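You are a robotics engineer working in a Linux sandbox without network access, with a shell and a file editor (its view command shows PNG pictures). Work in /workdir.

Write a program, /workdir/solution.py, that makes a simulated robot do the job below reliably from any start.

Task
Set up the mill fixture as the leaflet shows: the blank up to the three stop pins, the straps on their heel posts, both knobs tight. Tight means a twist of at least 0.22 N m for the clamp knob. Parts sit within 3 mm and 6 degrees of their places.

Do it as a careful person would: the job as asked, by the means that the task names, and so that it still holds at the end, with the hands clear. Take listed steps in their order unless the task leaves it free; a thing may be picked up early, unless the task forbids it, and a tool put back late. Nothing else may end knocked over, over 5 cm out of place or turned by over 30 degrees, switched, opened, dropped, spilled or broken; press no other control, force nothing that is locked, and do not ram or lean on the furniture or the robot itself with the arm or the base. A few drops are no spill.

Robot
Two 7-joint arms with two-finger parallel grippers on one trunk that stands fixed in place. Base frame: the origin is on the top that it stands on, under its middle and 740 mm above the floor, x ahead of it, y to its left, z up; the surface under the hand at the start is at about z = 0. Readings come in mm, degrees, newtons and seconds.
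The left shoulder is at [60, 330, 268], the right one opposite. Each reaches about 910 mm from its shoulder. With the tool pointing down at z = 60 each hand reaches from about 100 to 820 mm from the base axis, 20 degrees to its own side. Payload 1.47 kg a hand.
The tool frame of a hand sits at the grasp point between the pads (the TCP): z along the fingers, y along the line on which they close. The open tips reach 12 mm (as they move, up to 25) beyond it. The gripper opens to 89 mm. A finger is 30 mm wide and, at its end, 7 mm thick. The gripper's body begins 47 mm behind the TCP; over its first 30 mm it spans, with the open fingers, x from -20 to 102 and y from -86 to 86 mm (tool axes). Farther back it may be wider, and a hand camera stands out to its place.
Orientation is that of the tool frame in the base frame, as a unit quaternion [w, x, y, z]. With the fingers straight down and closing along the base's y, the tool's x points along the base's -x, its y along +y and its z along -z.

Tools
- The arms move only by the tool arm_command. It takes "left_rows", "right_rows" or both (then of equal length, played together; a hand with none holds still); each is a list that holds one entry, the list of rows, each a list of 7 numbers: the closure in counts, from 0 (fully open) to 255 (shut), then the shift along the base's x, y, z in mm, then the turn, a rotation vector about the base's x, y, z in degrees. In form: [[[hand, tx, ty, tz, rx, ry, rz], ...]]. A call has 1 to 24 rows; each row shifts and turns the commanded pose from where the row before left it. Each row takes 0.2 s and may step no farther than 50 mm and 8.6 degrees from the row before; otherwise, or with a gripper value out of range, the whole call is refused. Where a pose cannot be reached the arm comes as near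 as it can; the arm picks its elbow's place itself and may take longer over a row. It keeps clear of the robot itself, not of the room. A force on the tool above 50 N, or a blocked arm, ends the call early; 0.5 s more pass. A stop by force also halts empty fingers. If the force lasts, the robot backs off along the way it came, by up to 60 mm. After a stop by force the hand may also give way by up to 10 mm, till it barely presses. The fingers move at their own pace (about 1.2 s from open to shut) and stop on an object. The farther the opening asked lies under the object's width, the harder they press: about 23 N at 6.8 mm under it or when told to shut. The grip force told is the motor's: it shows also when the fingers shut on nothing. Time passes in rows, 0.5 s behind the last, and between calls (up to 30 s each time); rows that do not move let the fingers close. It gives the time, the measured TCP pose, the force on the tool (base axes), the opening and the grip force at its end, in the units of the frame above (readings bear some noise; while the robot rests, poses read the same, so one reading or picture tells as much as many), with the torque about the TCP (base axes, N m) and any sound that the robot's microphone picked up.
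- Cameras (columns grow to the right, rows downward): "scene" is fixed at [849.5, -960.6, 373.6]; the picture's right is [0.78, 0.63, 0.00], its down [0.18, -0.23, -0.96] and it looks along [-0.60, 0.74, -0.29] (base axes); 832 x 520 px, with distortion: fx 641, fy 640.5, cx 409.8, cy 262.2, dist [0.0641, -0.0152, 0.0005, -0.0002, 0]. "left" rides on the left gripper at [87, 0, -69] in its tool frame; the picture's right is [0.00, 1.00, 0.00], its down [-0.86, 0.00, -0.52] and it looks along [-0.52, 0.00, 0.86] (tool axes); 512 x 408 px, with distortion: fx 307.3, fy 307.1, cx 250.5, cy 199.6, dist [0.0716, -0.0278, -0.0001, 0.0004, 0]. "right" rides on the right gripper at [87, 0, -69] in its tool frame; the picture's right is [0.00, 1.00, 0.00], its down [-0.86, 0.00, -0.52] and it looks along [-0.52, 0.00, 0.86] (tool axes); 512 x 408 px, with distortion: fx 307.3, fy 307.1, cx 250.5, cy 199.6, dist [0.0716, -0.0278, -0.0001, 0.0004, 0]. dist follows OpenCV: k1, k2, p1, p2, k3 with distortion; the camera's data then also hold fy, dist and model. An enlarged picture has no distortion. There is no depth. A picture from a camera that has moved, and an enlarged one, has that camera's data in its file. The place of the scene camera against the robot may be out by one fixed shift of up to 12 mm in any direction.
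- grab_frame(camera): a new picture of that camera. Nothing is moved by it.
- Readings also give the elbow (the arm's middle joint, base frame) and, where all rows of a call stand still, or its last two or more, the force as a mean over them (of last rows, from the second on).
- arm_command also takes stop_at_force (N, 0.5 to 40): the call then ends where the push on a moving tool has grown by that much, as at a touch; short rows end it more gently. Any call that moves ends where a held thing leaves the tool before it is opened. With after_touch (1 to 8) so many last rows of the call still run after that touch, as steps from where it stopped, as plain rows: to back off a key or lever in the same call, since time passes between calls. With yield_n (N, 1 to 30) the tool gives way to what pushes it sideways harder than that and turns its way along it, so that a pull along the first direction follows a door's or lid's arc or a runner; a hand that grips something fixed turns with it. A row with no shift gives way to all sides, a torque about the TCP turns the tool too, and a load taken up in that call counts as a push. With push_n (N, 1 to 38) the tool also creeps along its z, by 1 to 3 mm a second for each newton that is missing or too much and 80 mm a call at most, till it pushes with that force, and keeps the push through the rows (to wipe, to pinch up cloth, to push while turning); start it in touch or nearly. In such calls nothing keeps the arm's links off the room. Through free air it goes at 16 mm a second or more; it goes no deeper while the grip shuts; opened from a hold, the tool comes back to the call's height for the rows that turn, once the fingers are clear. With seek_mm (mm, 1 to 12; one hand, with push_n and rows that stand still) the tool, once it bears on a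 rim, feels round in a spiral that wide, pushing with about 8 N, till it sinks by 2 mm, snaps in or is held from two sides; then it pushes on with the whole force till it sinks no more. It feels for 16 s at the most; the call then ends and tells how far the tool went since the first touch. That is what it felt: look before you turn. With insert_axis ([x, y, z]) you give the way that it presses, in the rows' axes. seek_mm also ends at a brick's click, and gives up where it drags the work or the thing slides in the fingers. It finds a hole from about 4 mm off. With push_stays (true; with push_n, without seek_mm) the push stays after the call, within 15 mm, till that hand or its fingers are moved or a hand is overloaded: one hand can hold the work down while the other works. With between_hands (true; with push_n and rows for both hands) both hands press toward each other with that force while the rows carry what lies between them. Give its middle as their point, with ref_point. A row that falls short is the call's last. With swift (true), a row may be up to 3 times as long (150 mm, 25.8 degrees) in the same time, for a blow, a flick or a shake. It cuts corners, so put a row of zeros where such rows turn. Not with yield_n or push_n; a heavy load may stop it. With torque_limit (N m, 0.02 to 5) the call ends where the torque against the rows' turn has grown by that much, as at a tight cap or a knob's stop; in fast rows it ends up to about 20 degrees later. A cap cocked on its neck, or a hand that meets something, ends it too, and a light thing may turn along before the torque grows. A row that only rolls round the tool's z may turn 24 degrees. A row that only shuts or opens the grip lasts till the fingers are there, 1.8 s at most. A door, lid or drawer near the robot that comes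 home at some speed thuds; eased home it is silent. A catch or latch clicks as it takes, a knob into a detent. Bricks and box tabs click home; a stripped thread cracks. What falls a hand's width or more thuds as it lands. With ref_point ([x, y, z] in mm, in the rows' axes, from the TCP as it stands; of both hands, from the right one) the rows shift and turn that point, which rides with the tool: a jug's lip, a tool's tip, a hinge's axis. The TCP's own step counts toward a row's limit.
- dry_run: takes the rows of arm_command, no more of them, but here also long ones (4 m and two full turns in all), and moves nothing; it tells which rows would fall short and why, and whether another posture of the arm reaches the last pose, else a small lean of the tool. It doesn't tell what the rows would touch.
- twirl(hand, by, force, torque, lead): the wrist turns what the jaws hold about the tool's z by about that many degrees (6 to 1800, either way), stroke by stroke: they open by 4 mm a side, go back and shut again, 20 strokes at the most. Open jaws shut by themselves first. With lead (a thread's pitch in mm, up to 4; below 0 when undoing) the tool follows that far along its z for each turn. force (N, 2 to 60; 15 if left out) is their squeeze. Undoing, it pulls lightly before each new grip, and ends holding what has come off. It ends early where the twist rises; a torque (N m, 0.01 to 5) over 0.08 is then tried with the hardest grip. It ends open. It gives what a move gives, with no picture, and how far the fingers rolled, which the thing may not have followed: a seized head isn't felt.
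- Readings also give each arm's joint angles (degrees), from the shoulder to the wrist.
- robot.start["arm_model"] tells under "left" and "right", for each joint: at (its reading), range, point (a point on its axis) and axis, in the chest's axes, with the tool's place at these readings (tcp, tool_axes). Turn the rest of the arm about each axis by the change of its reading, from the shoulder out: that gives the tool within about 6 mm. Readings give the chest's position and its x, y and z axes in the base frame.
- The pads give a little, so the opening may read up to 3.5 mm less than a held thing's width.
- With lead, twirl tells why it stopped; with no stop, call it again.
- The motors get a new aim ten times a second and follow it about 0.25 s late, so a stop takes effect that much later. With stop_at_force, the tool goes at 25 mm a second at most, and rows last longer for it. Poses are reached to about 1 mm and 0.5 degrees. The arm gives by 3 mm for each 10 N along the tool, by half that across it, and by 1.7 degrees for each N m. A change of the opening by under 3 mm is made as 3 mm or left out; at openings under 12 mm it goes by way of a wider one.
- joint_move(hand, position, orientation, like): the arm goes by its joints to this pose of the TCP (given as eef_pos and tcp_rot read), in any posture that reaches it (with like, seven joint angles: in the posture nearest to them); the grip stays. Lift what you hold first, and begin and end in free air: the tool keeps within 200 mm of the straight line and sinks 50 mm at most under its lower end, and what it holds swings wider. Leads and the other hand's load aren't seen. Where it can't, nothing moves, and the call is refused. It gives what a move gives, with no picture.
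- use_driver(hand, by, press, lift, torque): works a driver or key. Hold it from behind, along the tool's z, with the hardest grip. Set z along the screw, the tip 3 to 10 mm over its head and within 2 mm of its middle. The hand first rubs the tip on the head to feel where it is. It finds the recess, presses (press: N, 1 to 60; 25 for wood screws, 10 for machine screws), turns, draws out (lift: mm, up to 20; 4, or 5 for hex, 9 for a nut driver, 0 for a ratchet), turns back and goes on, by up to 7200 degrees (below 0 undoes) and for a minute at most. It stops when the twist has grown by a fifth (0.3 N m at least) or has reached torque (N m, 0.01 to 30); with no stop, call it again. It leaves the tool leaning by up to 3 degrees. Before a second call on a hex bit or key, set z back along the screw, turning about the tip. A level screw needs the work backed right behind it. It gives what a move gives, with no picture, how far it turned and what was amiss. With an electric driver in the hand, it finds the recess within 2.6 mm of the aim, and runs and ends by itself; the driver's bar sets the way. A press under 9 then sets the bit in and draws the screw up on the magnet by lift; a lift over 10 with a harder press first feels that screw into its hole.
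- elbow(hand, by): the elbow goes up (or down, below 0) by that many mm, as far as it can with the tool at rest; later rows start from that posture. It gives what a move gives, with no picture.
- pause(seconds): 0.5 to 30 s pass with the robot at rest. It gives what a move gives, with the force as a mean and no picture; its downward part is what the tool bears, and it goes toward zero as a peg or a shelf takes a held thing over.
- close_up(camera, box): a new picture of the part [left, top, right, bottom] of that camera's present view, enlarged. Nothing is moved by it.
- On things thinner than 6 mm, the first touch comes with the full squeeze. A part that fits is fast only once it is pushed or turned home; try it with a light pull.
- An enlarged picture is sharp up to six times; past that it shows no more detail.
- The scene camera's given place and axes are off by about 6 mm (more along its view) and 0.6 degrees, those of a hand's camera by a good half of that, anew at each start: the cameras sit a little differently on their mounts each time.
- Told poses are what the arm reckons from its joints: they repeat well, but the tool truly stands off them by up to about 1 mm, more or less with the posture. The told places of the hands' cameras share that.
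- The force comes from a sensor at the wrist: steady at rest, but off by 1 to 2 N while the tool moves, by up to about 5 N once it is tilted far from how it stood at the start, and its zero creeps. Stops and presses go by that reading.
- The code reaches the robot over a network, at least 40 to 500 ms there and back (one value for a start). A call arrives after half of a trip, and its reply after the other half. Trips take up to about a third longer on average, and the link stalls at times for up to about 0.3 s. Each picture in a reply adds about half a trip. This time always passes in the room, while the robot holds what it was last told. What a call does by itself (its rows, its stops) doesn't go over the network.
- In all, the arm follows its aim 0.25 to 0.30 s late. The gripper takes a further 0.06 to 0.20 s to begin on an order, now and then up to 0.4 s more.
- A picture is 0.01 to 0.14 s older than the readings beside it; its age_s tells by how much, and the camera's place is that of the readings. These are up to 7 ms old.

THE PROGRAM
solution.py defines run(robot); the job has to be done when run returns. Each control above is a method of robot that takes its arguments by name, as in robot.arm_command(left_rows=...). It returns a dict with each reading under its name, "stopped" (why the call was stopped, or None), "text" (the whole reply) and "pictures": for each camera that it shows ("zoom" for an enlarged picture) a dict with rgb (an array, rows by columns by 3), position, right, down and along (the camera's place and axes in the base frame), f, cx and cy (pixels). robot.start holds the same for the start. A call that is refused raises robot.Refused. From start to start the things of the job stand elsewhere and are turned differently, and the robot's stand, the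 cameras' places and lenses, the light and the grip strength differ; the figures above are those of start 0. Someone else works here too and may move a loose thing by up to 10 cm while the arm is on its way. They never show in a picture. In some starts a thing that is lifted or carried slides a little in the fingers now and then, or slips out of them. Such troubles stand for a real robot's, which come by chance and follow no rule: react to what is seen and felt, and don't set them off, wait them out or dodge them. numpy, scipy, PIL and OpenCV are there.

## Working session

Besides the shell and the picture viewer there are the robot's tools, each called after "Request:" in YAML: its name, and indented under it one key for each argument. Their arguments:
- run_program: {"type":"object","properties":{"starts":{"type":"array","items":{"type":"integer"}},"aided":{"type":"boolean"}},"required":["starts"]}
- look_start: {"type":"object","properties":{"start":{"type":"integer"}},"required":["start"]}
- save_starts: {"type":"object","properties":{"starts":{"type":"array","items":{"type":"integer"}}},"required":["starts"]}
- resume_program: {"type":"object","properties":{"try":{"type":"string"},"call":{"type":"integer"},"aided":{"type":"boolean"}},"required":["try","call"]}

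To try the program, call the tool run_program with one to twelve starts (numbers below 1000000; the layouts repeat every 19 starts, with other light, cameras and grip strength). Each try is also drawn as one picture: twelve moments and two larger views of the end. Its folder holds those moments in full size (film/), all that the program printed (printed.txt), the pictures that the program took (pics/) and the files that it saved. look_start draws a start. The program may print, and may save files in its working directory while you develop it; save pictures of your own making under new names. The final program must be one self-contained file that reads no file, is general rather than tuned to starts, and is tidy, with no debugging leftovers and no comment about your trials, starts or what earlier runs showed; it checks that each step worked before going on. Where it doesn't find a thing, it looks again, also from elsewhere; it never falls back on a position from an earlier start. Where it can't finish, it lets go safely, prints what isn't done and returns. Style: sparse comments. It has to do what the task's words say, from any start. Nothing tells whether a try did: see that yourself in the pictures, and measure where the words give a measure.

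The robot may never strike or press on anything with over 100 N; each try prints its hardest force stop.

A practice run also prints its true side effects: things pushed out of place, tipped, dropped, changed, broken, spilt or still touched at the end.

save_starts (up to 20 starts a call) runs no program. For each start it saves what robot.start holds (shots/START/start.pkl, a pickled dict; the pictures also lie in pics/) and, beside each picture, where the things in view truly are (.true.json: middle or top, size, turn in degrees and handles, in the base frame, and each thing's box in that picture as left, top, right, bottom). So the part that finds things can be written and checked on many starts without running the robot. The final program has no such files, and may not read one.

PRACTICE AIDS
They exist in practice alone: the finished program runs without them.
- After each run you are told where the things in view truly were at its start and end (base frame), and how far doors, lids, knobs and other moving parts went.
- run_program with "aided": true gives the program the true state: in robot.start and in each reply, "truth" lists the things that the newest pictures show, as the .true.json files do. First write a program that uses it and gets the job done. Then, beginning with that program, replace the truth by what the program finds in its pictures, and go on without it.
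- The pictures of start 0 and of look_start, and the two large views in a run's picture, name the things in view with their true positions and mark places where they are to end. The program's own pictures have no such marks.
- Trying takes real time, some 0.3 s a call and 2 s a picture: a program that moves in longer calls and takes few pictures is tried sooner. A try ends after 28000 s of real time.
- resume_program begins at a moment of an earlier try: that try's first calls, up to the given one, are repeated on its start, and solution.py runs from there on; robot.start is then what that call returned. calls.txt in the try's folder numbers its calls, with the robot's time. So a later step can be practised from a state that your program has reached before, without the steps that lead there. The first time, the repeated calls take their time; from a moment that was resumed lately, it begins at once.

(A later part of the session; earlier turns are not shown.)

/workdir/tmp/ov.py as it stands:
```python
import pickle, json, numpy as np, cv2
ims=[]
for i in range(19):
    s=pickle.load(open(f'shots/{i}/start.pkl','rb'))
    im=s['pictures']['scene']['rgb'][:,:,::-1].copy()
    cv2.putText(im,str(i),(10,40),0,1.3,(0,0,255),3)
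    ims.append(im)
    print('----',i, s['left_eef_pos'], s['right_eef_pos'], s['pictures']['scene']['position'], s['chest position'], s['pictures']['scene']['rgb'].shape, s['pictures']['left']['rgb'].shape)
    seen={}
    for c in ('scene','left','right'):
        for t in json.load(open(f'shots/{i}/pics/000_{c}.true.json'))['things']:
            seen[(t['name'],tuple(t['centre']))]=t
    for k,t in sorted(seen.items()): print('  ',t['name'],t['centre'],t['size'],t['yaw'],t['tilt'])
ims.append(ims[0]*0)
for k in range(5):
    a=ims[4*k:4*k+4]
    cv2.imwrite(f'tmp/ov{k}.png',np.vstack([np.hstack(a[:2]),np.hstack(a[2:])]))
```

View /workdir/tmp/ov0.png

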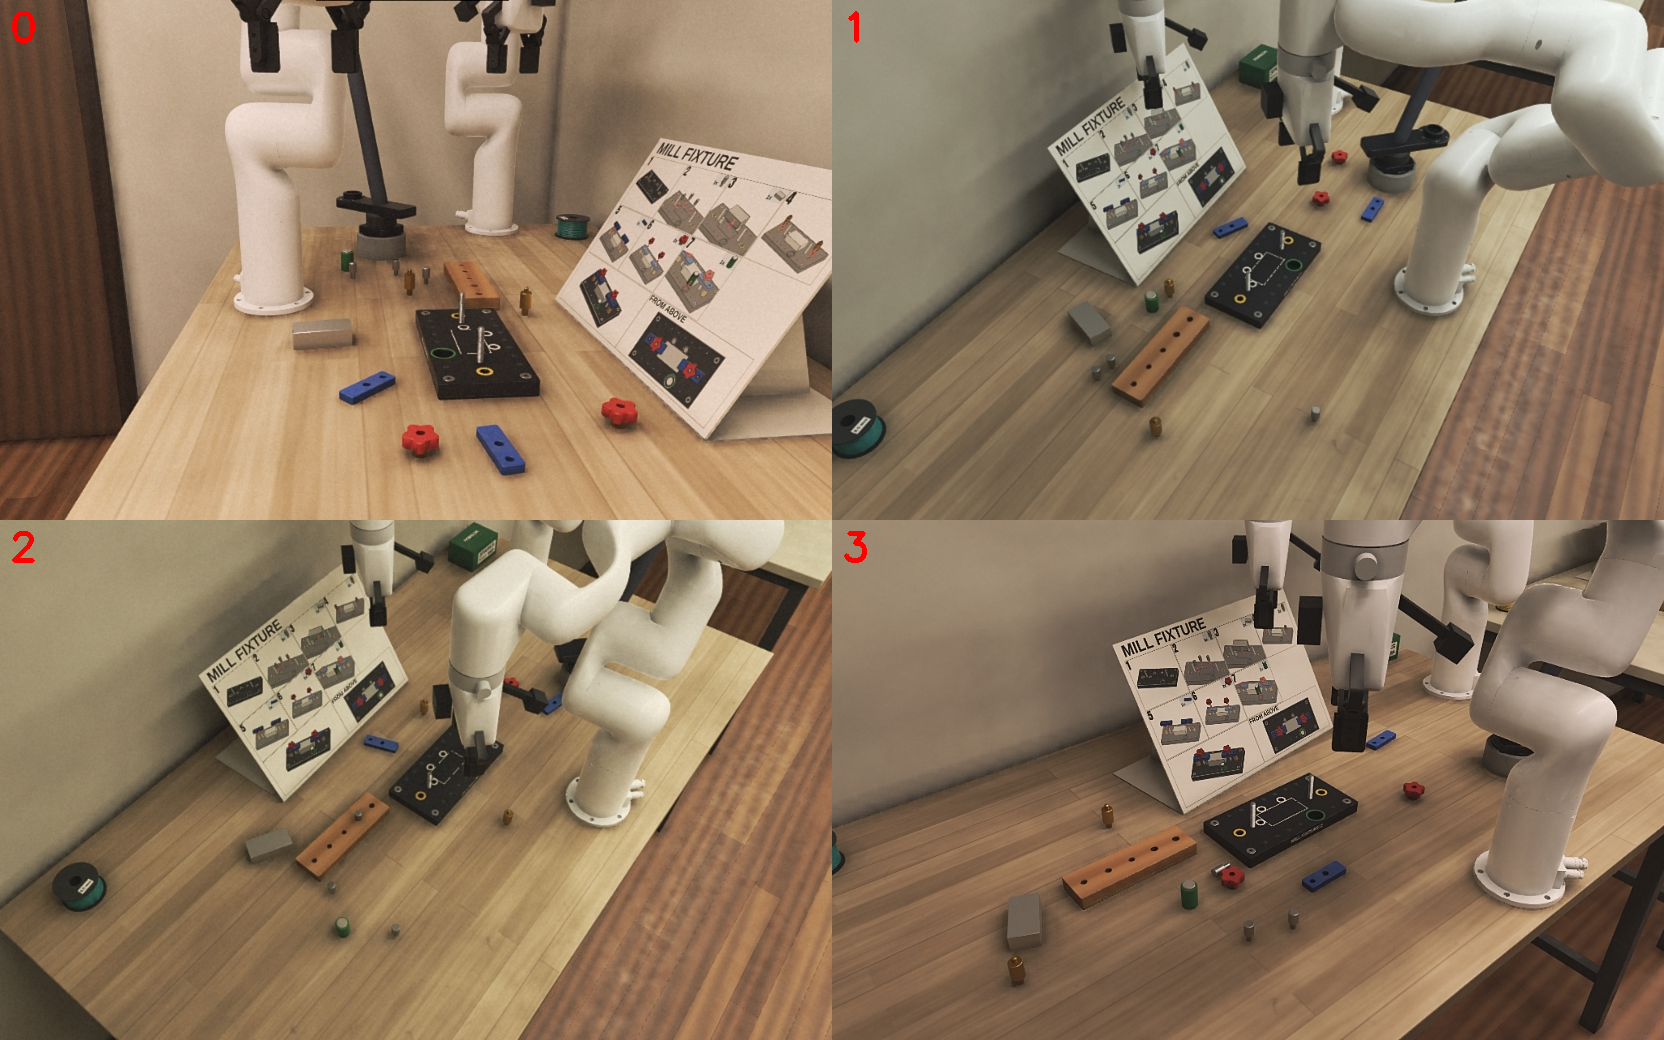

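View /workdir/tmp/ov1.png

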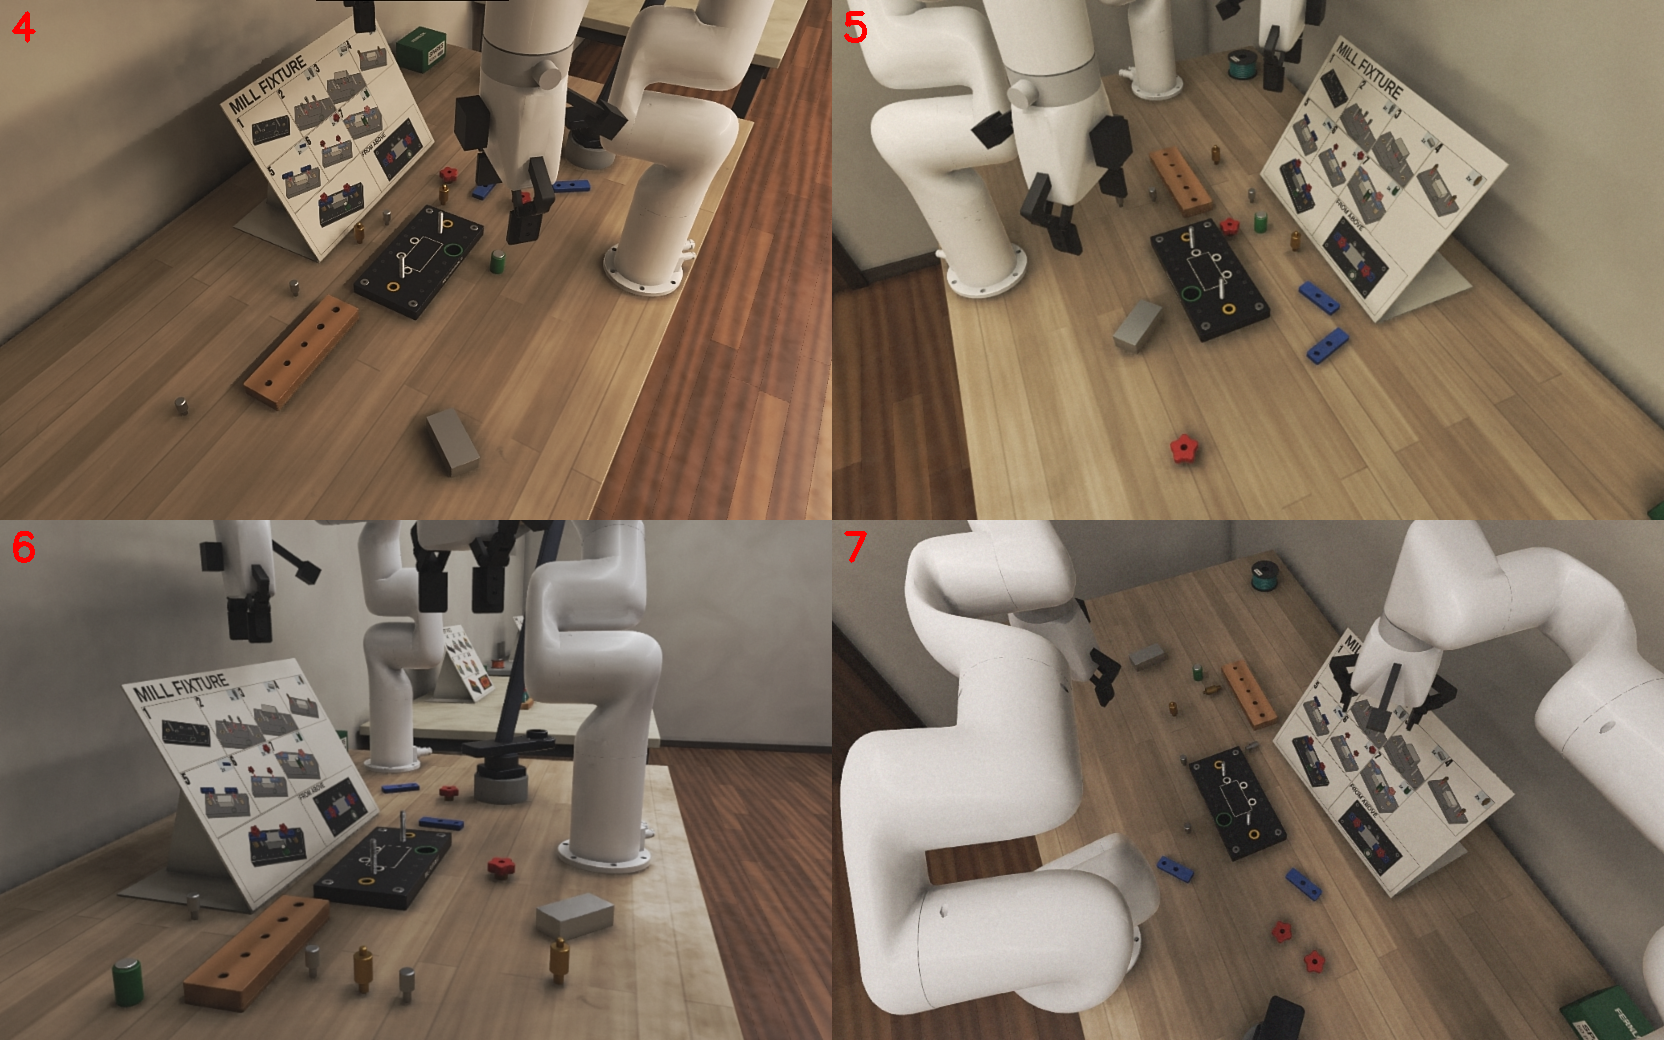

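View /workdir/tmp/ov2.png

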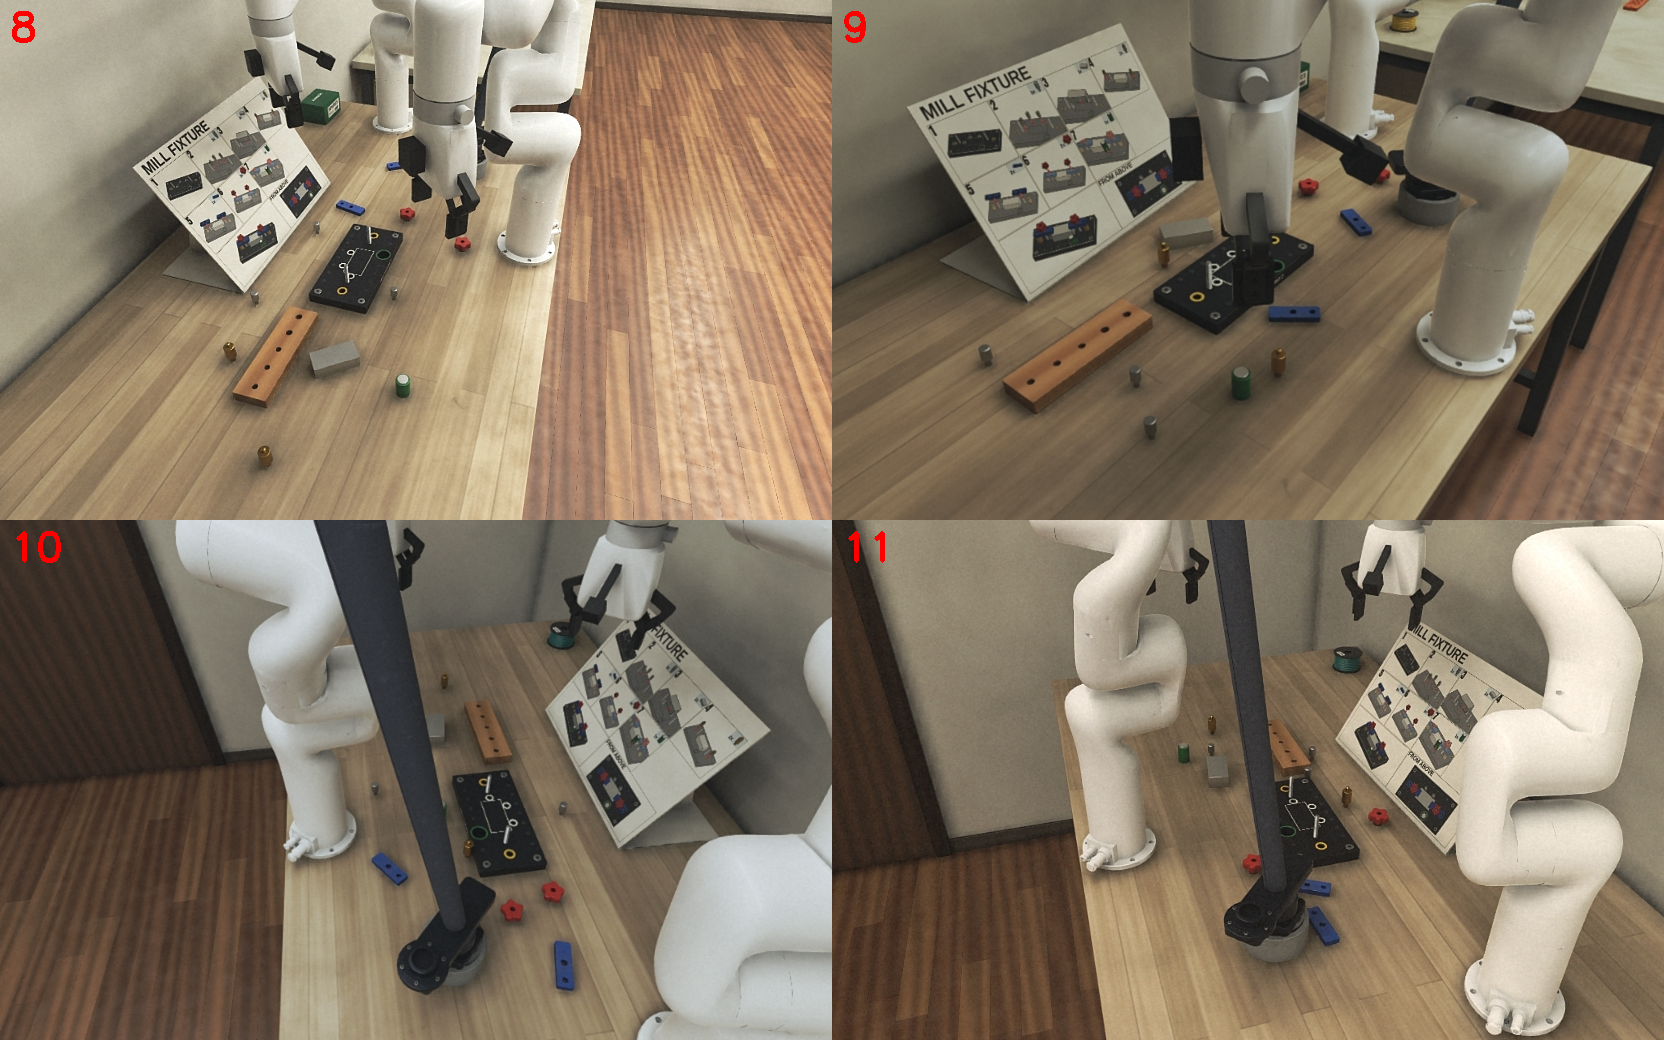

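View /workdir/tmp/ov3.png

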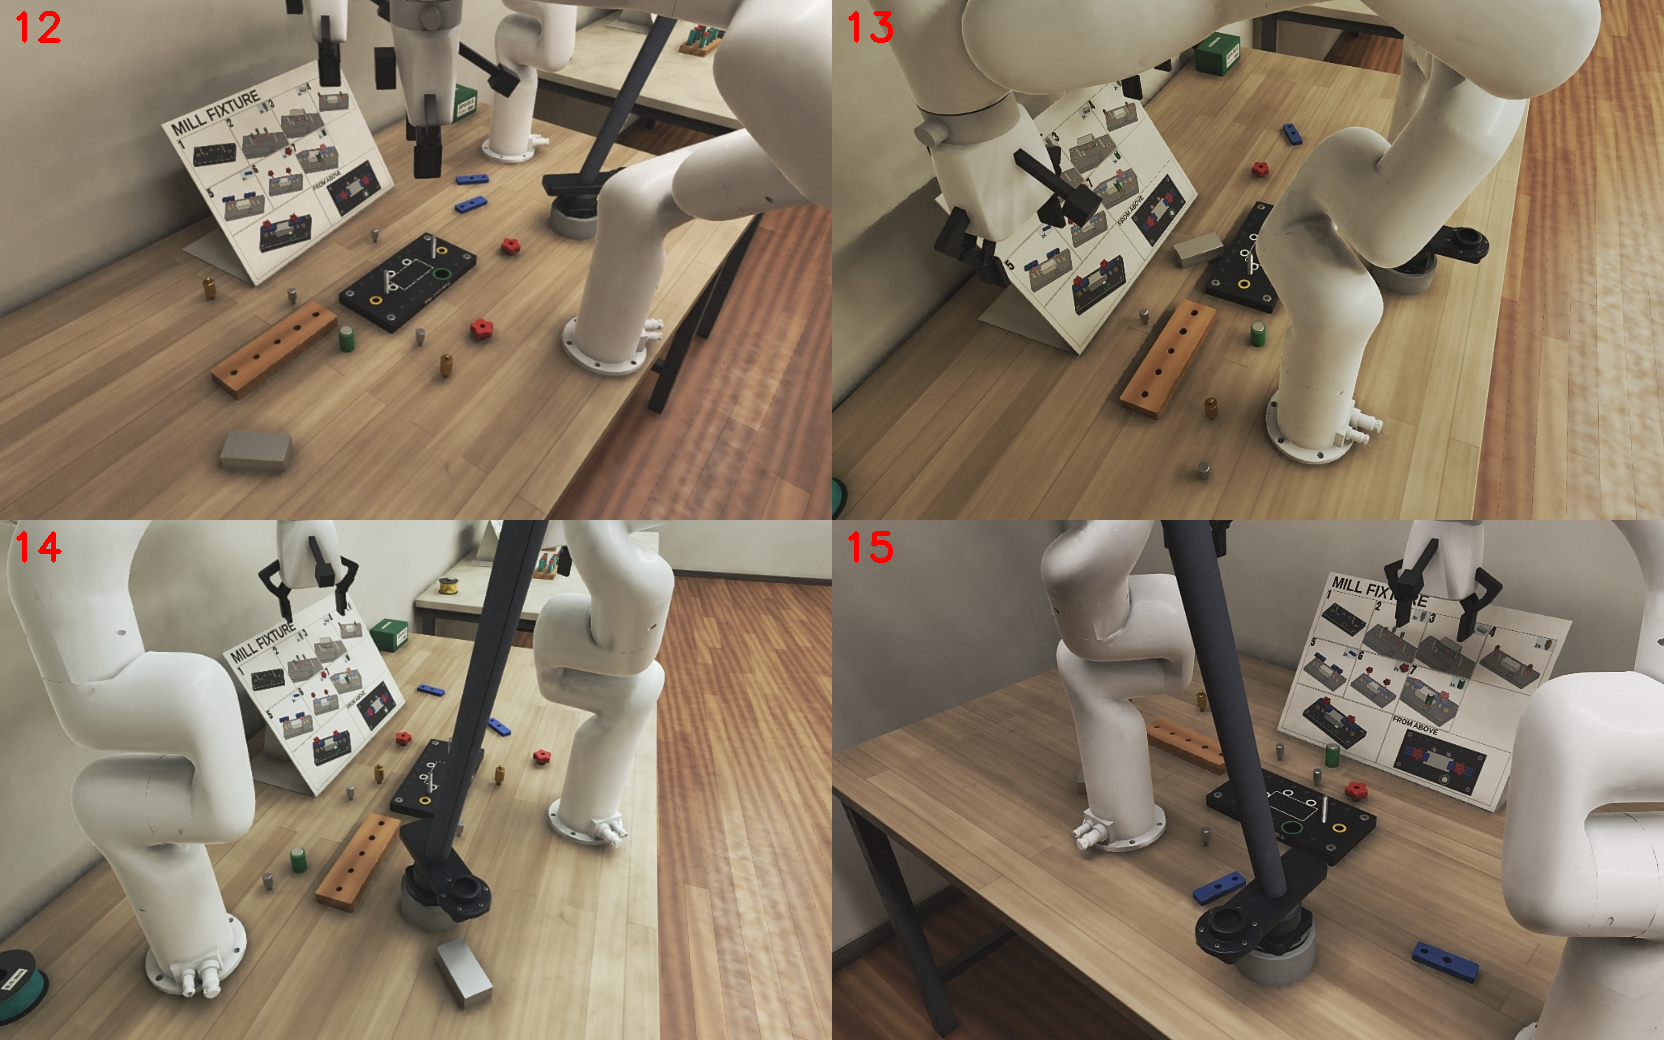

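View /workdir/tmp/ov4.png

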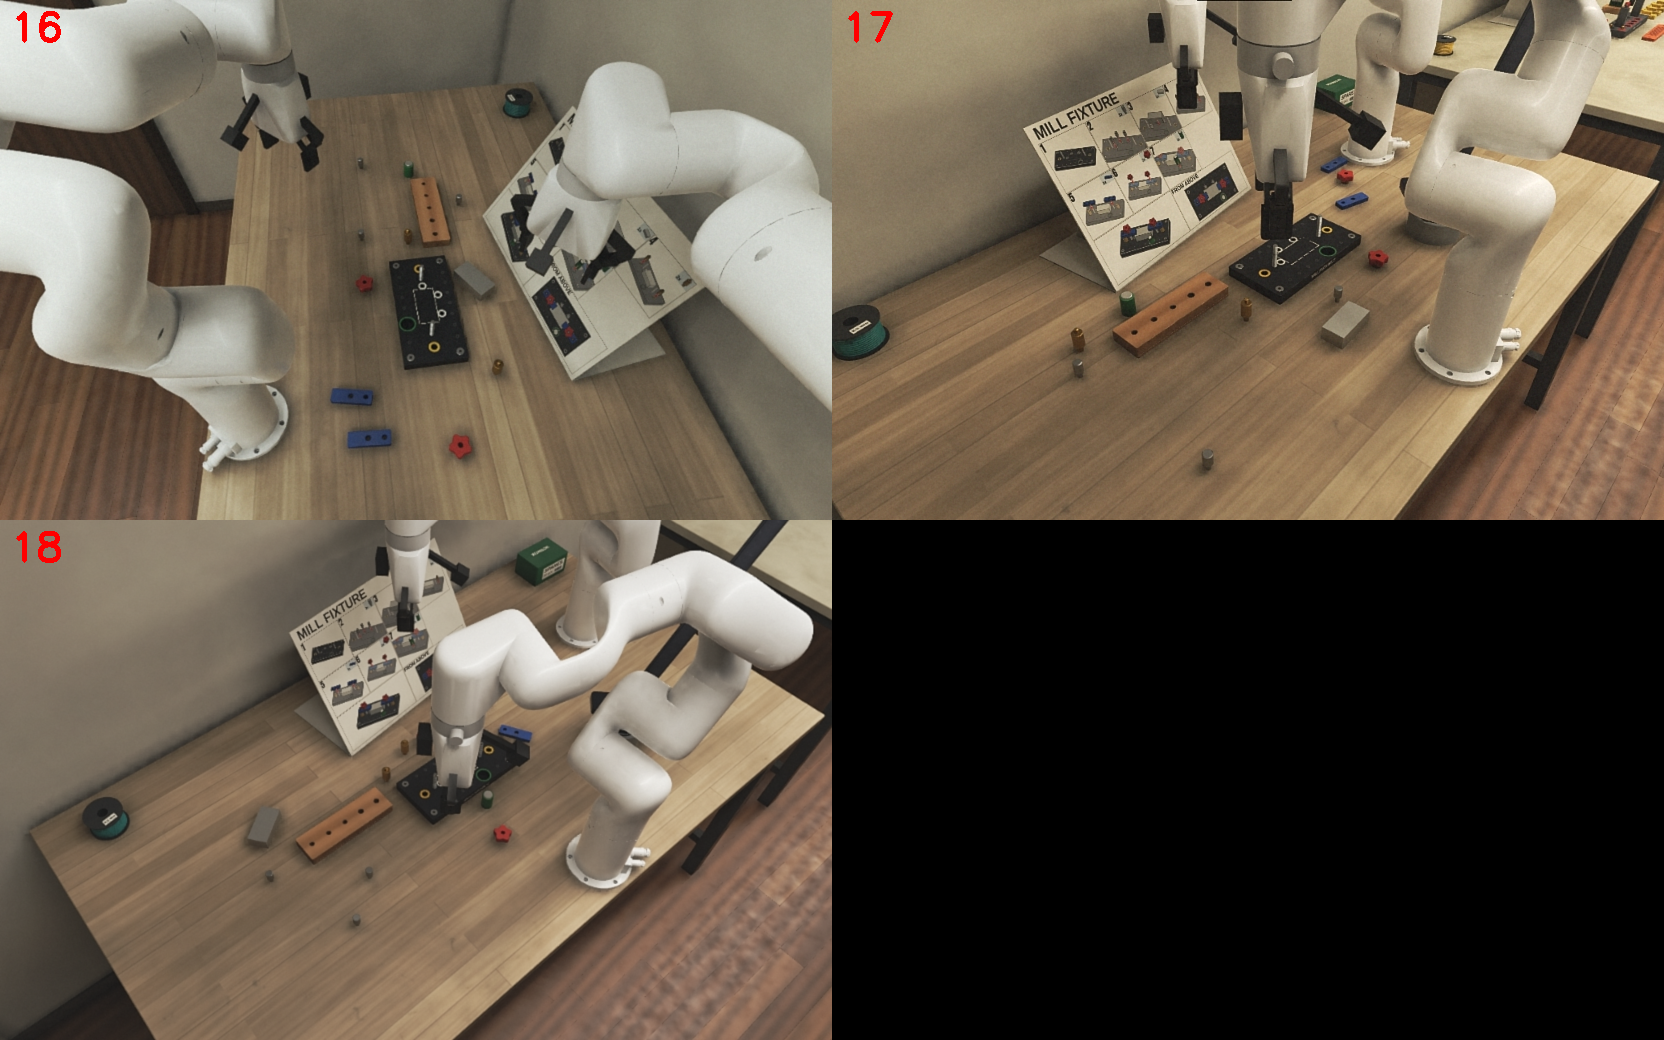

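Request:
look_start:
  start: 7

```text
time: 0.0
left_eef_pos: [337.5, 444.1, 351.0]
left_tcp_rot: [0.0, 0.0, 1.0, 0.0]
left_wrist_force: [0.0, 0.0, 0.0]
left_moment: [0.0, 0.0, 0.0]
left_gripper_width: 88.8
left_grasp_force: 0.0
left_joint angles: [-51.0, -37.3, 19.4, 127.3, 11.6, 88.4, 144.4]
left_elbow: [-12.9, 212.0, 531.1]
right_eef_pos: [462.9, 7.3, 344.3]
right_tcp_rot: [0.0, 0.0, 1.0, 0.0]
right_wrist_force: [0.0, 0.0, 0.0]
right_moment: [0.0, 0.0, 0.0]
right_gripper_width: 88.8
right_grasp_force: 0.0
right_joint angles: [32.0, 9.7, 9.0, 86.1, -1.5, 84.3, -139.0]
right_elbow: [141.1, -270.0, 547.8]
chest position: [0.0, -0.3, 268.0]
chest axes: [[1.0, 0.0, 0.0], [0.0, 1.0, 0.0], [0.0, 0.0, 1.0]]
pictures: runs/003_start7/pics/000_scene.png, runs/003_start7/pics/000_right.png, runs/003_start7/pics/000_left.png
```

View /workdir/runs/002_start0/film.png

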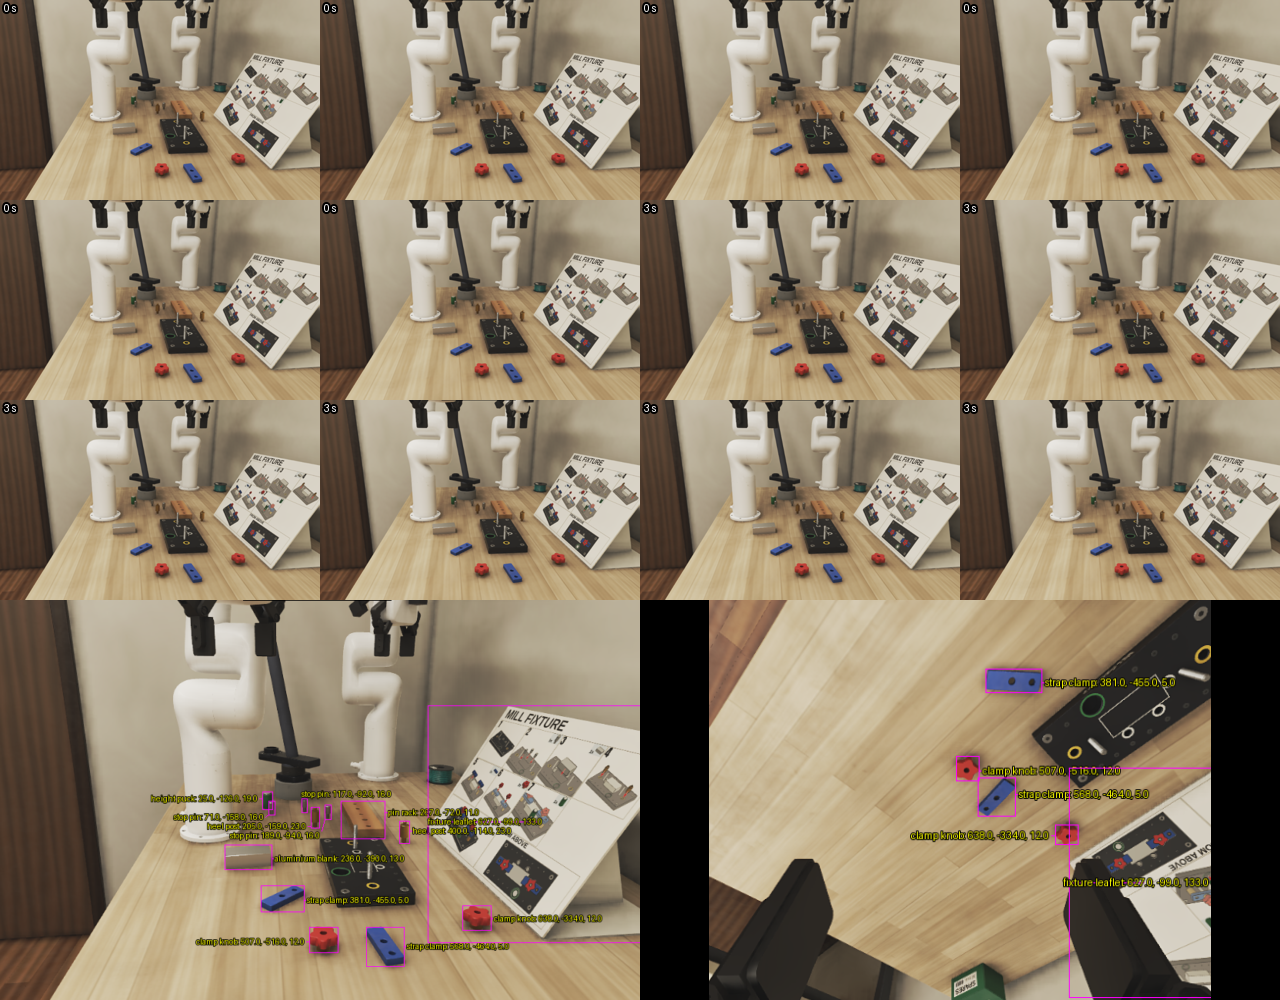

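View /workdir/runs/002_start0/pics/004_zoom.png

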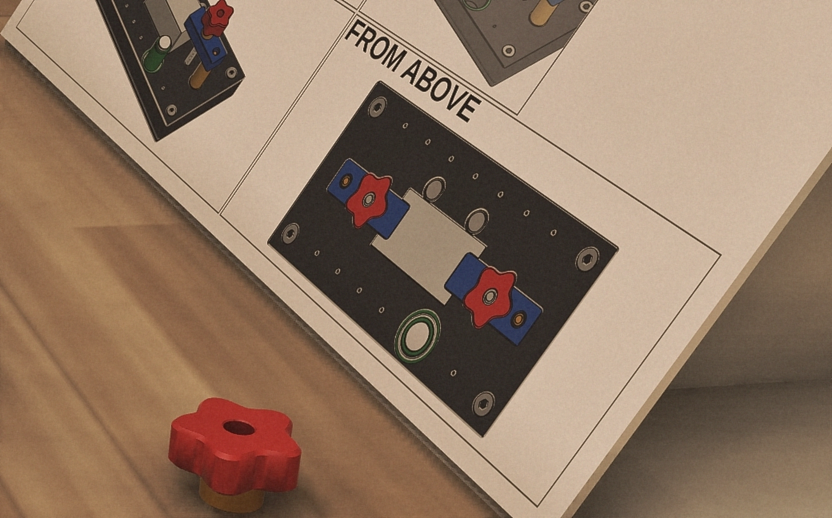

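```bash
cd /workdir; cat > solution.py <<'E'
import pickle, numpy as np, time, os, sys
from scipy.spatial.transform import Rotation as Rot
def pose(r,h):
    q=r[h+'_tcp_rot']; return np.array(r[h+'_eef_pos'],float), Rot.from_quat([q[1],q[2],q[3],q[0]]).as_matrix()
def down(yaw,tilt=0):
    return (Rot.from_euler('z',yaw,degrees=True)*Rot.from_euler('y',180+tilt,degrees=True)).as_matrix()
def run(robot):
    print(os.getcwd(), os.listdir('.'), os.path.exists('/workdir/tmp/ov.py'), sys.version)
    print([a for a in dir(robot) if not a.startswith('_')])
    st={'r':robot.start}
    def go(h,p,R,g=0,**k):
        p0,R0=pose(st['r'],h)
        d=np.array(p)-p0; w=Rot.from_matrix(R@R0.T).as_rotvec(degrees=True)
        n=int(max(1,np.ceil(np.linalg.norm(d)/40),np.ceil(np.linalg.norm(w)/8.4)))
        rows=[[g,*(d/n),*(w/n)]]*n
        rows=[[float(x) for x in r] for r in rows]
        t=time.time()
        dr=robot.dry_run(**{h+'_rows':[rows]})
        print('DRY',{k:v for k,v in dr.items() if k!='pictures'}, time.time()-t)
        t=time.time()
        r=robot.arm_command(**{h+'_rows':[rows]},**k)
        st['r']=r
        print('GO',p,n,time.time()-t,list(r['pictures']),r['text'])
        return r
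    def zoom(h,box):
        t=time.time()
        r=robot.close_up(camera=h,box=box)
        print('ZOOM',box,time.time()-t,r['text'],{k:v for k,v in r['pictures']['zoom'].items() if k!='rgb'},r['pictures']['zoom']['rgb'].shape, list(r))
    r=go('right',[430,-250,200],down(0))
    print(list(r))
    t=time.time(); r=robot.grab_frame(camera='right'); print(time.time()-t, list(r), r['text'])
    zoom('right',[0,0,512,408])
    zoom('right',[128,50,384,254])
    r=go('right',[430,-250,130],down(45))
    r=robot.grab_frame(camera='right')
    zoom('right',[0,0,512,408])
    r=go('right',[430,-250,130],down(45),g=255)
    r=go('right',[430,-250,130],down(45),g=255)
    r=robot.grab_frame(camera='right')
    zoom('right',[170,270,340,408])
    r=robot.grab_frame(camera='scene')
    zoom('scene',[350,100,600,400])
    r=go('right',[200,-150,250],down(0),g=255)
    r=robot.grab_frame(camera='right')
    zoom('right',[0,0,512,408])
    r=go('right',[100,-100,250],down(0),g=255)
    r=go('right',[60,-100,100],down(-90),g=255)
E
```

```text
(no output)
```

Request:
run_program:
  starts: [0]

```text
start 0: the program ran to its end; ended at 16 s after 25 calls; force stops 0; side effects: none; picture: runs/004_start0/film.png
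truly, at the start (base frame, mm): stop pin middle [117.0, -92.0, 16.0], turned -146.0 degrees; stop pin middle [71.0, -158.0, 16.0], turned 76.0 degrees; stop pin middle [189.0, -94.0, 16.0], turned -154.0 degrees; heel post middle [400.0, -114.0, 23.0], turned -160.0 degrees; heel post middle [205.0, -159.0, 23.0], turned -27.0 degrees; aluminium blank middle [236.0, -390.0, 13.0], turned 51.0 degrees; strap clamp middle [381.0, -455.0, 5.0], turned 87.0 degrees; strap clamp middle [568.0, -464.0, 5.0], turned -36.0 degrees; height puck middle [25.0, -126.0, 19.0], turned -139.0 degrees; clamp knob middle [507.0, -516.0, 12.0], turned -124.0 degrees; clamp knob middle [638.0, -334.0, 12.0], turned 65.0 degrees; pin rack middle [267.0, -72.0, 11.0], turned -45.0 degrees; fixture leaflet middle [627.0, -99.0, 133.0], turned -43.0 degrees
truly, at the end (base frame, mm): stop pin middle [117.0, -92.0, 16.0], turned -146.0 degrees; stop pin middle [71.0, -158.0, 16.0], turned 76.0 degrees; stop pin middle [189.0, -94.0, 16.0], turned -154.0 degrees; heel post middle [400.0, -114.0, 23.0], turned -160.0 degrees; heel post middle [205.0, -159.0, 23.0], turned -27.0 degrees; aluminium blank middle [236.0, -390.0, 13.0], turned 51.0 degrees; strap clamp middle [381.0, -455.0, 5.0], turned 87.0 degrees; strap clamp middle [568.0, -464.0, 5.0], turned -36.0 degrees; height puck middle [25.0, -126.0, 19.0], turned -139.0 degrees; clamp knob middle [507.0, -516.0, 12.0], turned -124.0 degrees; clamp knob middle [638.0, -334.0, 12.0], turned 65.0 degrees; pin rack middle [267.0, -72.0, 11.0], turned -45.0 degrees; fixture leaflet middle [627.0, -99.0, 133.0], turned -43.0 degrees
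161,  0.0023, -0.8565]), 'f': 316.1, 'cx': 250.9, 'cy': 200.4, 'age_s': 0.091} (410, 512, 3) ['stopped', 'text', '1.03 times; it has an f, cx and cy of its own', 'pictures']
DRY {'stopped': None, 'text': 'every row is in reach', 'every row is in reach': ''} 0.19101452827453613
GO [100, -100, 250] 3 0.8426613807678223 [] time: 15.0
left_eef_pos: [316.7, -49.2, 372.7]
left_tcp_rot: [0.0, 0.0, 1.0, 0.0]
left_wrist_force: [0.0, -0.1, -0.2]
left_moment: [0.0, 0.0, 0.0]
left_gripper_width: 88.8
left_grasp_force: 0.0
left_joint angles: [49.5, -3.4, 6.1, 96.9, 0.4, 86.5, -124.4]
left_elbow: [78.1, 300.1, 564.0]
right_eef_pos: [99.8, -100.1, 249.0]
right_tcp_rot: [-0.002, 0.001, 1.0, -0.001]
right_wrist_force: [0.1, 0.1, -0.2]
right_moment: [-0.02, 0.01, 0.01]
right_gripper_width: 0.0
right_grasp_force: 18.8
right_joint angles: [-35.7, -111.9, 32.1, 142.3, 51.2, 141.1, 175.3]
right_elbow: [-158.1, -139.1, 200.0]
right joints allow a turn about the tool's z of: [0.0, -360.0]
chest position: [0.1, -0.1, 268.1]
chest axes: [[1.0, 0.0, 0.0], [0.0, 1.0, 0.0], [0.0, 0.0, 1.0]]
DRY {'stopped': None, 'text': 'right hand would fall short: row 1, 2, 3, 4, 5, 6, 7, 8, 9, 10, 11 (row 1: joint 2, 7 at its end (1 is at the shoulder); short by 7.0 mm and 4.0 degrees; another posture of the arm reaches the last pose)', 'right hand would fall short': 'row 1, 2, 3, 4, 5, 6, 7, 8, 9, 10, 11 (row 1: joint 2, 7 at its end (1 is at the shoulder); short by 7.0 mm and 4.0 degrees; another posture of the arm reaches the last pose)'} 0.19046616554260254
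GO [60, -100, 100] 11 0.9236207008361816 [] time: 16.3
left_eef_pos: [316.7, -49.2, 372.7]
left_tcp_rot: [0.0, 0.0, 1.0, 0.0]
left_wrist_force: [0.1, 0.0, -0.2]
left_moment: [0.0, 0.02, 0.0]
left_gripper_width: 88.8
left_grasp_force: 0.1
left_joint angles: [49.5, -3.4, 6.1, 96.9, 0.4, 86.5, -124.4]
left_elbow: [78.1, 300.1, 564.0]
right_eef_pos: [98.4, -100.9, 243.5]
right_tcp_rot: [-0.006, 0.043, 0.999, -0.001]
right_wrist_force: [-0.2, -0.1, 0.3]
right_moment: [0.0, -0.04, 0.01]
right_gripper_width: 0.0
right_grasp_force: 18.6
right_joint angles: [-41.2, -115.7, 29.6, 142.2, 51.2, 146.0, 175.5]
right_elbow: [-136.0, -122.9, 182.0]
right hand out of reach, approached as far as the arm can: row 1 (row 1: joint 2, 7 at its end (1 is at the shoulder); short by 7.0 mm and 4.0 degrees)
right joints allow a turn about the tool's z of: [0.0, -360.0]
chest position: [0.1, -0.1, 268.1]
chest axes: [[1.0, 0.0, 0.0], [0.0, 1.0, 0.0], [0.0, 0.0, 1.0]]
```

```bash
cd /workdir; d=$(ls -d runs/* | tail -1); ls $d/pics; cat $d/calls.txt; grep -v '^left_\|^chest' $d/printed.txt | cut -c1-900
```

```text
000_left.json
000_left.png
000_right.json
000_right.png
000_scene.json
000_scene.png
003_right.json
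003_right.png
004_zoom.json
004_zoom.png
005_zoom.json
005_zoom.png
009_right.json
009_right.png
010_zoom.json
010_zoom.png
015_right.json
015_right.png
016_zoom.json
016_zoom.png
017_scene.json
017_scene.png
018_zoom.json
018_zoom.png
021_right.json
021_right.png
022_zoom.json
022_zoom.png
1 0.1 s dry_run
2 2.7 s arm_command
3 3.0 s grab_frame
4 3.4 s close_up
5 3.6 s close_up
6 3.9 s dry_run
7 5.8 s arm_command
8 6.0 s grab_frame
9 6.3 s close_up
10 6.7 s dry_run
11 8.1 s arm_command
12 8.3 s dry_run
13 9.3 s arm_command
14 9.5 s grab_frame
15 9.8 s close_up
16 10.1 s grab_frame
17 10.4 s close_up
18 10.7 s dry_run
19 12.9 s arm_command
20 13.1 s grab_frame
21 13.3 s close_up
22 13.6 s dry_run
23 15.0 s arm_command
24 15.2 s dry_run
25 16.3 s arm_command
/workdir/runs/004_start0 ['.link', 'solution.py', 'printed.txt', 'pics'] True 3.13.15 (main, Aug  5 2026, 12:25:43) [GCC 15.3.0]
['Refused', 'start']
DRY {'stopped': None, 'text': 'every row is in reach', 'every row is in reach': ''} 0.13834595680236816
GO [430, -250, 200] 9 1.2724523544311523 [] time: 2.7
right_eef_pos: [429.3, -249.8, 199.4]
right_tcp_rot: [-0.001, 0.0, 1.0, -0.001]
right_wrist_force: [0.0, 0.0, 0.0]
right_moment: [0.0, 0.0, 0.01]
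right_gripper_width: 88.8
right_grasp_force: 0.1
right_joint angles: [-47.1, -27.7, 54.2, 136.9, 25.0, 62.7, 171.6]
right_elbow: [16.9, -221.1, 542.0]
right joints allow a turn about the tool's z of: [20.0, -360.0]
['stopped', 'text', 'time', 'left_eef_pos', 'left_tcp_rot', 'left_wrist_force', 'left_moment', 'left_gripper_width', 'left_grasp_force', 'left_joint angles', 'left_elbow', 'right_eef_pos', 'right_tcp_rot', 'right_wrist_force', 'right_moment', 'right_gripper_width', 'right_grasp_force', 'right_joint angles', 'right_elbow', "right joints allow a turn about the tool's z of", 'chest position', 'chest axes', 'pictures']
0.6093742847442627 ['stopped', 'text', 'taken', 'pictures'] taken
ZOOM [0, 0, 512, 408] 0.4736645221710205 1.03 times; it has an f, cx and cy of its own {'position': array([ 341.9, -249.7,  268.5]), 'right': array([-7.e-04,  1.e+00,  3.e-04]), 'down': array([8.561e-01, 5.000e-04, 5.168e-01]), 'along': array([ 5.168e-01,  6.000e-04, -8.561e-01]), 'f': 316.1, 'cx': 250.9, 'cy': 200.4, 'age_s': 0.091} (410, 512, 3) ['stopped', 'text', '1.03 times; it has an f, cx and cy of its own', 'pictures']
ZOOM [128, 50, 384, 254] 0.43582653999328613 2.03 times; it has an f, cx and cy of its own {'position': array([ 341.8, -249.7,  268.5]), 'right': array([-8.e-04,  1.e+00,  2.e-04]), 'down': array([8.561e-01, 6.000e-04, 5.168e-01]), 'along': array([ 5.168e-01,  5.000e-04, -8.561e-01]), 'f': 622.6, 'cx': 245.2, 'cy': 299.0, 'age_s': 0.104} (410, 512, 3) ['stopped', 'text', '2.03 times; it has an f, cx and cy of its own', 'pictures']
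DRY {'stopped': None, 'text': 'every row is in reach', 'every row is in reach': ''} 0.17468690872192383
GO [430, -250, 130] 6 1.071375846862793 [] time: 5.8
right_eef_pos: [430.2, -249.7, 130.1]
right_tcp_rot: [-0.002, -0.384, 0.923, 0.003]
right_wrist_force: [0.0, 0.2, 0.0]
right_moment: [-0.03, 0.0, 0.0]
right_gripper_width: 88.8
right_grasp_force: 0.1
right_joint angles: [-41.7, -14.5, 53.6, 143.4, 16.4, 46.8, 134.3]
right_elbow: [55.9, -270.0, 560.1]
right joints allow a turn about the tool's z of: [70.0, -320.0]
ZOOM [0, 0, 512, 408] 0.48289990425109863 1.03 times; it has an f, cx and cy of its own {'position': array([ 368.7, -311. ,  199.5]), 'right': array([-0.7074,  0.7068,  0.0068]), 'down': array([0.6078, 0.6034, 0.5164]), 'along': array([ 0.3609,  0.3694, -0.8563]), 'f': 316.1, 'cx': 250.9, 'cy': 200.4, 'age_s': 0.113} (410, 512, 3) ['stopped', 'text', '1.03 times; it has an f, cx and cy of its own', 'pictures']
DRY {'stopped': None, 'text': 'every row is in reach', 'every row is in reach': ''} 0.19479799270629883
GO [430, -250, 130] 1 0.8065698146820068 [] time: 8.1
right_eef_pos: [430.2, -250.2, 129.8]
right_tcp_rot: [0.002, -0.38, 0.925, -0.002]
right_wrist_force: [0.0, 0.3, 0.0]
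right_moment: [-0.04, 0.0, 0.0]
right_gripper_width: 6.0
right_grasp_force: 1.8
right_joint angles: [-41.6, -15.0, 53.7, 144.0, 16.6, 46.0, 134.7]
right_elbow: [54.1, -268.2, 559.0]
right joints allow a turn about the tool's z of: [70.0, -320.0]
DRY {'stopped': None, 'text': 'every row is in reach', 'every row is in reach': ''} 0.18742585182189941
GO [430, -250, 130] 1 0.6004796028137207 [] time: 9.3
right_eef_pos: [430.2, -250.4, 129.7]
right_tcp_rot: [0.001, -0.384, 0.923, 0.002]
right_wrist_force: [-0.1, 0.3, 0.0]
right_moment: [-0.04, 0.0, 0.02]
right_gripper_width: 0.0
right_grasp_force: 18.9
right_joint angles: [-41.6, -14.7, 53.4, 143.8, 16.7, 46.3, 134.0]
right_elbow: [55.1, -269.2, 559.0]
right joints allow a turn about the tool's z of: [70.0, -320.0]
ZOOM [170, 270, 340, 408] 0.5562071800231934 3.04 times; it has an f, cx and cy of its own {'position': array([ 368.6, -312. ,  198.8]), 'right': array([-0.71  ,  0.7042,  0.0036]), 'down': array([0.6029, 0.6052, 0.5198]), 'along': array([ 0.3639,  0.3712, -0.8543]), 'f': 933.7, 'cx': 242.6, 'cy': -210.2, 'age_s': 0.115} (410, 512, 3) ['stopped', 'text', '3.04 times; it has an f, cx and cy of its own', 'pictures']
ZOOM [350, 100, 600, 400] 0.7341306209564209 1.73 times; it has an f, cx and cy of its own {'position': array([ 849.5, -960.6,  373.6]), 'right': array([0.7754, 0.6315, 0.    ]), 'down': array([ 0.1847, -0.2267, -0.9563]), 'along': array([-0.6039,  0.7415, -0.2924]), 'f': 1111.2, 'cx': 303.7, 'cy': 280.1, 'age_s': 0.101} (518, 832, 3) ['stopped', 'text', '1.73 times; it has an f, cx and cy of its own', 'pictures']
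DRY {'stopped': None, 'text': 'every row is in reach', 'every row is in reach': ''} 0.25754332542419434
GO [200, -150, 250] 7 1.6022465229034424 [] time: 12.9
right_eef_pos: [199.9, -149.4, 250.9]
right_tcp_rot: [0.004, -0.003, 1.0, -0.001]
right_wrist_force: [0.0, -0.2, 0.0]
right_moment: [0.03, 0.0, 0.02]
right_gripper_width: 0.0
right_grasp_force: 18.8
right_joint angles: [-25.9, -85.7, 40.7, 148.2, 43.6, 109.1, 175.2]
right_elbow: [-184.9, -173.1, 330.3]
right joints allow a turn about the tool's z of: [0.0, -360.0]
ZOOM [0, 0, 512, 408] 0.4766874313354492 1.03 times; it has an f, cx and cy of its own {'position': array([ 112.7, -149.9,  319.8]), 'right': array([-5.3e-03,  1.0e+00, -5.0e-04]), 'down': array([0.8565, 0.0049, 0.5162]), 'along': array([ 0.5161,  0.0023, -0.8565]), 'f': 316.1, 'cx': 250.9, 'cy': 200.4, 'age_s': 0.091} (410, 512, 3) ['stopped', 'text', '1.03 times; it has an f, cx and cy of its own', 'pictures']
DRY {'stopped': None, 'text': 'every row is in reach', 'every row is in reach': ''} 0.19101452827453613
GO [100, -100, 250] 3 0.8426613807678223 [] time: 15.0
right_eef_pos: [99.8, -100.1, 249.0]
right_tcp_rot: [-0.002, 0.001, 1.0, -0.001]
right_wrist_force: [0.1, 0.1, -0.2]
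right_moment: [-0.02, 0.01, 0.01]
right_gripper_width: 0.0
right_grasp_force: 18.8
right_joint angles: [-35.7, -111.9, 32.1, 142.3, 51.2, 141.1, 175.3]
right_elbow: [-158.1, -139.1, 200.0]
right joints allow a turn about the tool's z of: [0.0, -360.0]
DRY {'stopped': None, 'text': 'right hand would fall short: row 1, 2, 3, 4, 5, 6, 7, 8, 9, 10, 11 (row 1: joint 2, 7 at its end (1 is at the shoulder); short by 7.0 mm and 4.0 degrees; another posture of the arm reaches the last pose)', 'right hand would fall short': 'row 1, 2, 3, 4, 5, 6, 7, 8, 9, 10, 11 (row 1: joint 2, 7 at its end (1 is at the shoulder); short by 7.0 mm and 4.0 degrees; another posture of the arm reaches the last pose)'} 0.19046616554260254
GO [60, -100, 100] 11 0.9236207008361816 [] time: 16.3
right_eef_pos: [98.4, -100.9, 243.5]
right_tcp_rot: [-0.006, 0.043, 0.999, -0.001]
right_wrist_force: [-0.2, -0.1, 0.3]
right_moment: [0.0, -0.04, 0.01]
right_gripper_width: 0.0
right_grasp_force: 18.6
right_joint angles: [-41.2, -115.7, 29.6, 142.2, 51.2, 146.0, 175.5]
right_elbow: [-136.0, -122.9, 182.0]
right hand out of reach, approached as far as the arm can: row 1 (row 1: joint 2, 7 at its end (1 is at the shoulder); short by 7.0 mm and 4.0 degrees)
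right joints allow a turn about the tool's z of: [0.0, -360.0]
```

```bash
cd /workdir; cat > tmp/mont.py <<'E'
import sys, cv2, numpy as np
out=sys.argv[1]; cols=int(sys.argv[2]); fs=sys.argv[3:]
ims=[cv2.imread(f) for f in fs]
h=max(i.shape[0] for i in ims); w=max(i.shape[1] for i in ims)
rows=(len(ims)+cols-1)//cols
M=np.zeros((rows*h,cols*w,3),np.uint8)
for k,(i,f) in enumerate(zip(ims,fs)):
    i=i.copy(); cv2.putText(i,f.split('/')[-1][:-4],(4,14),0,0.5,(255,0,255),1)
    M[k//cols*h:k//cols*h+i.shape[0],k%cols*w:k%cols*w+i.shape[1]]=i
cv2.imwrite(out,M)
E
cd runs/004_start0/pics; python3 /workdir/tmp/mont.py /workdir/tmp/m.png 3 003_right.png 005_zoom.png 010_zoom.png 015_right.png 016_zoom.png 022_zoom.png
```

```text
(no output)
```

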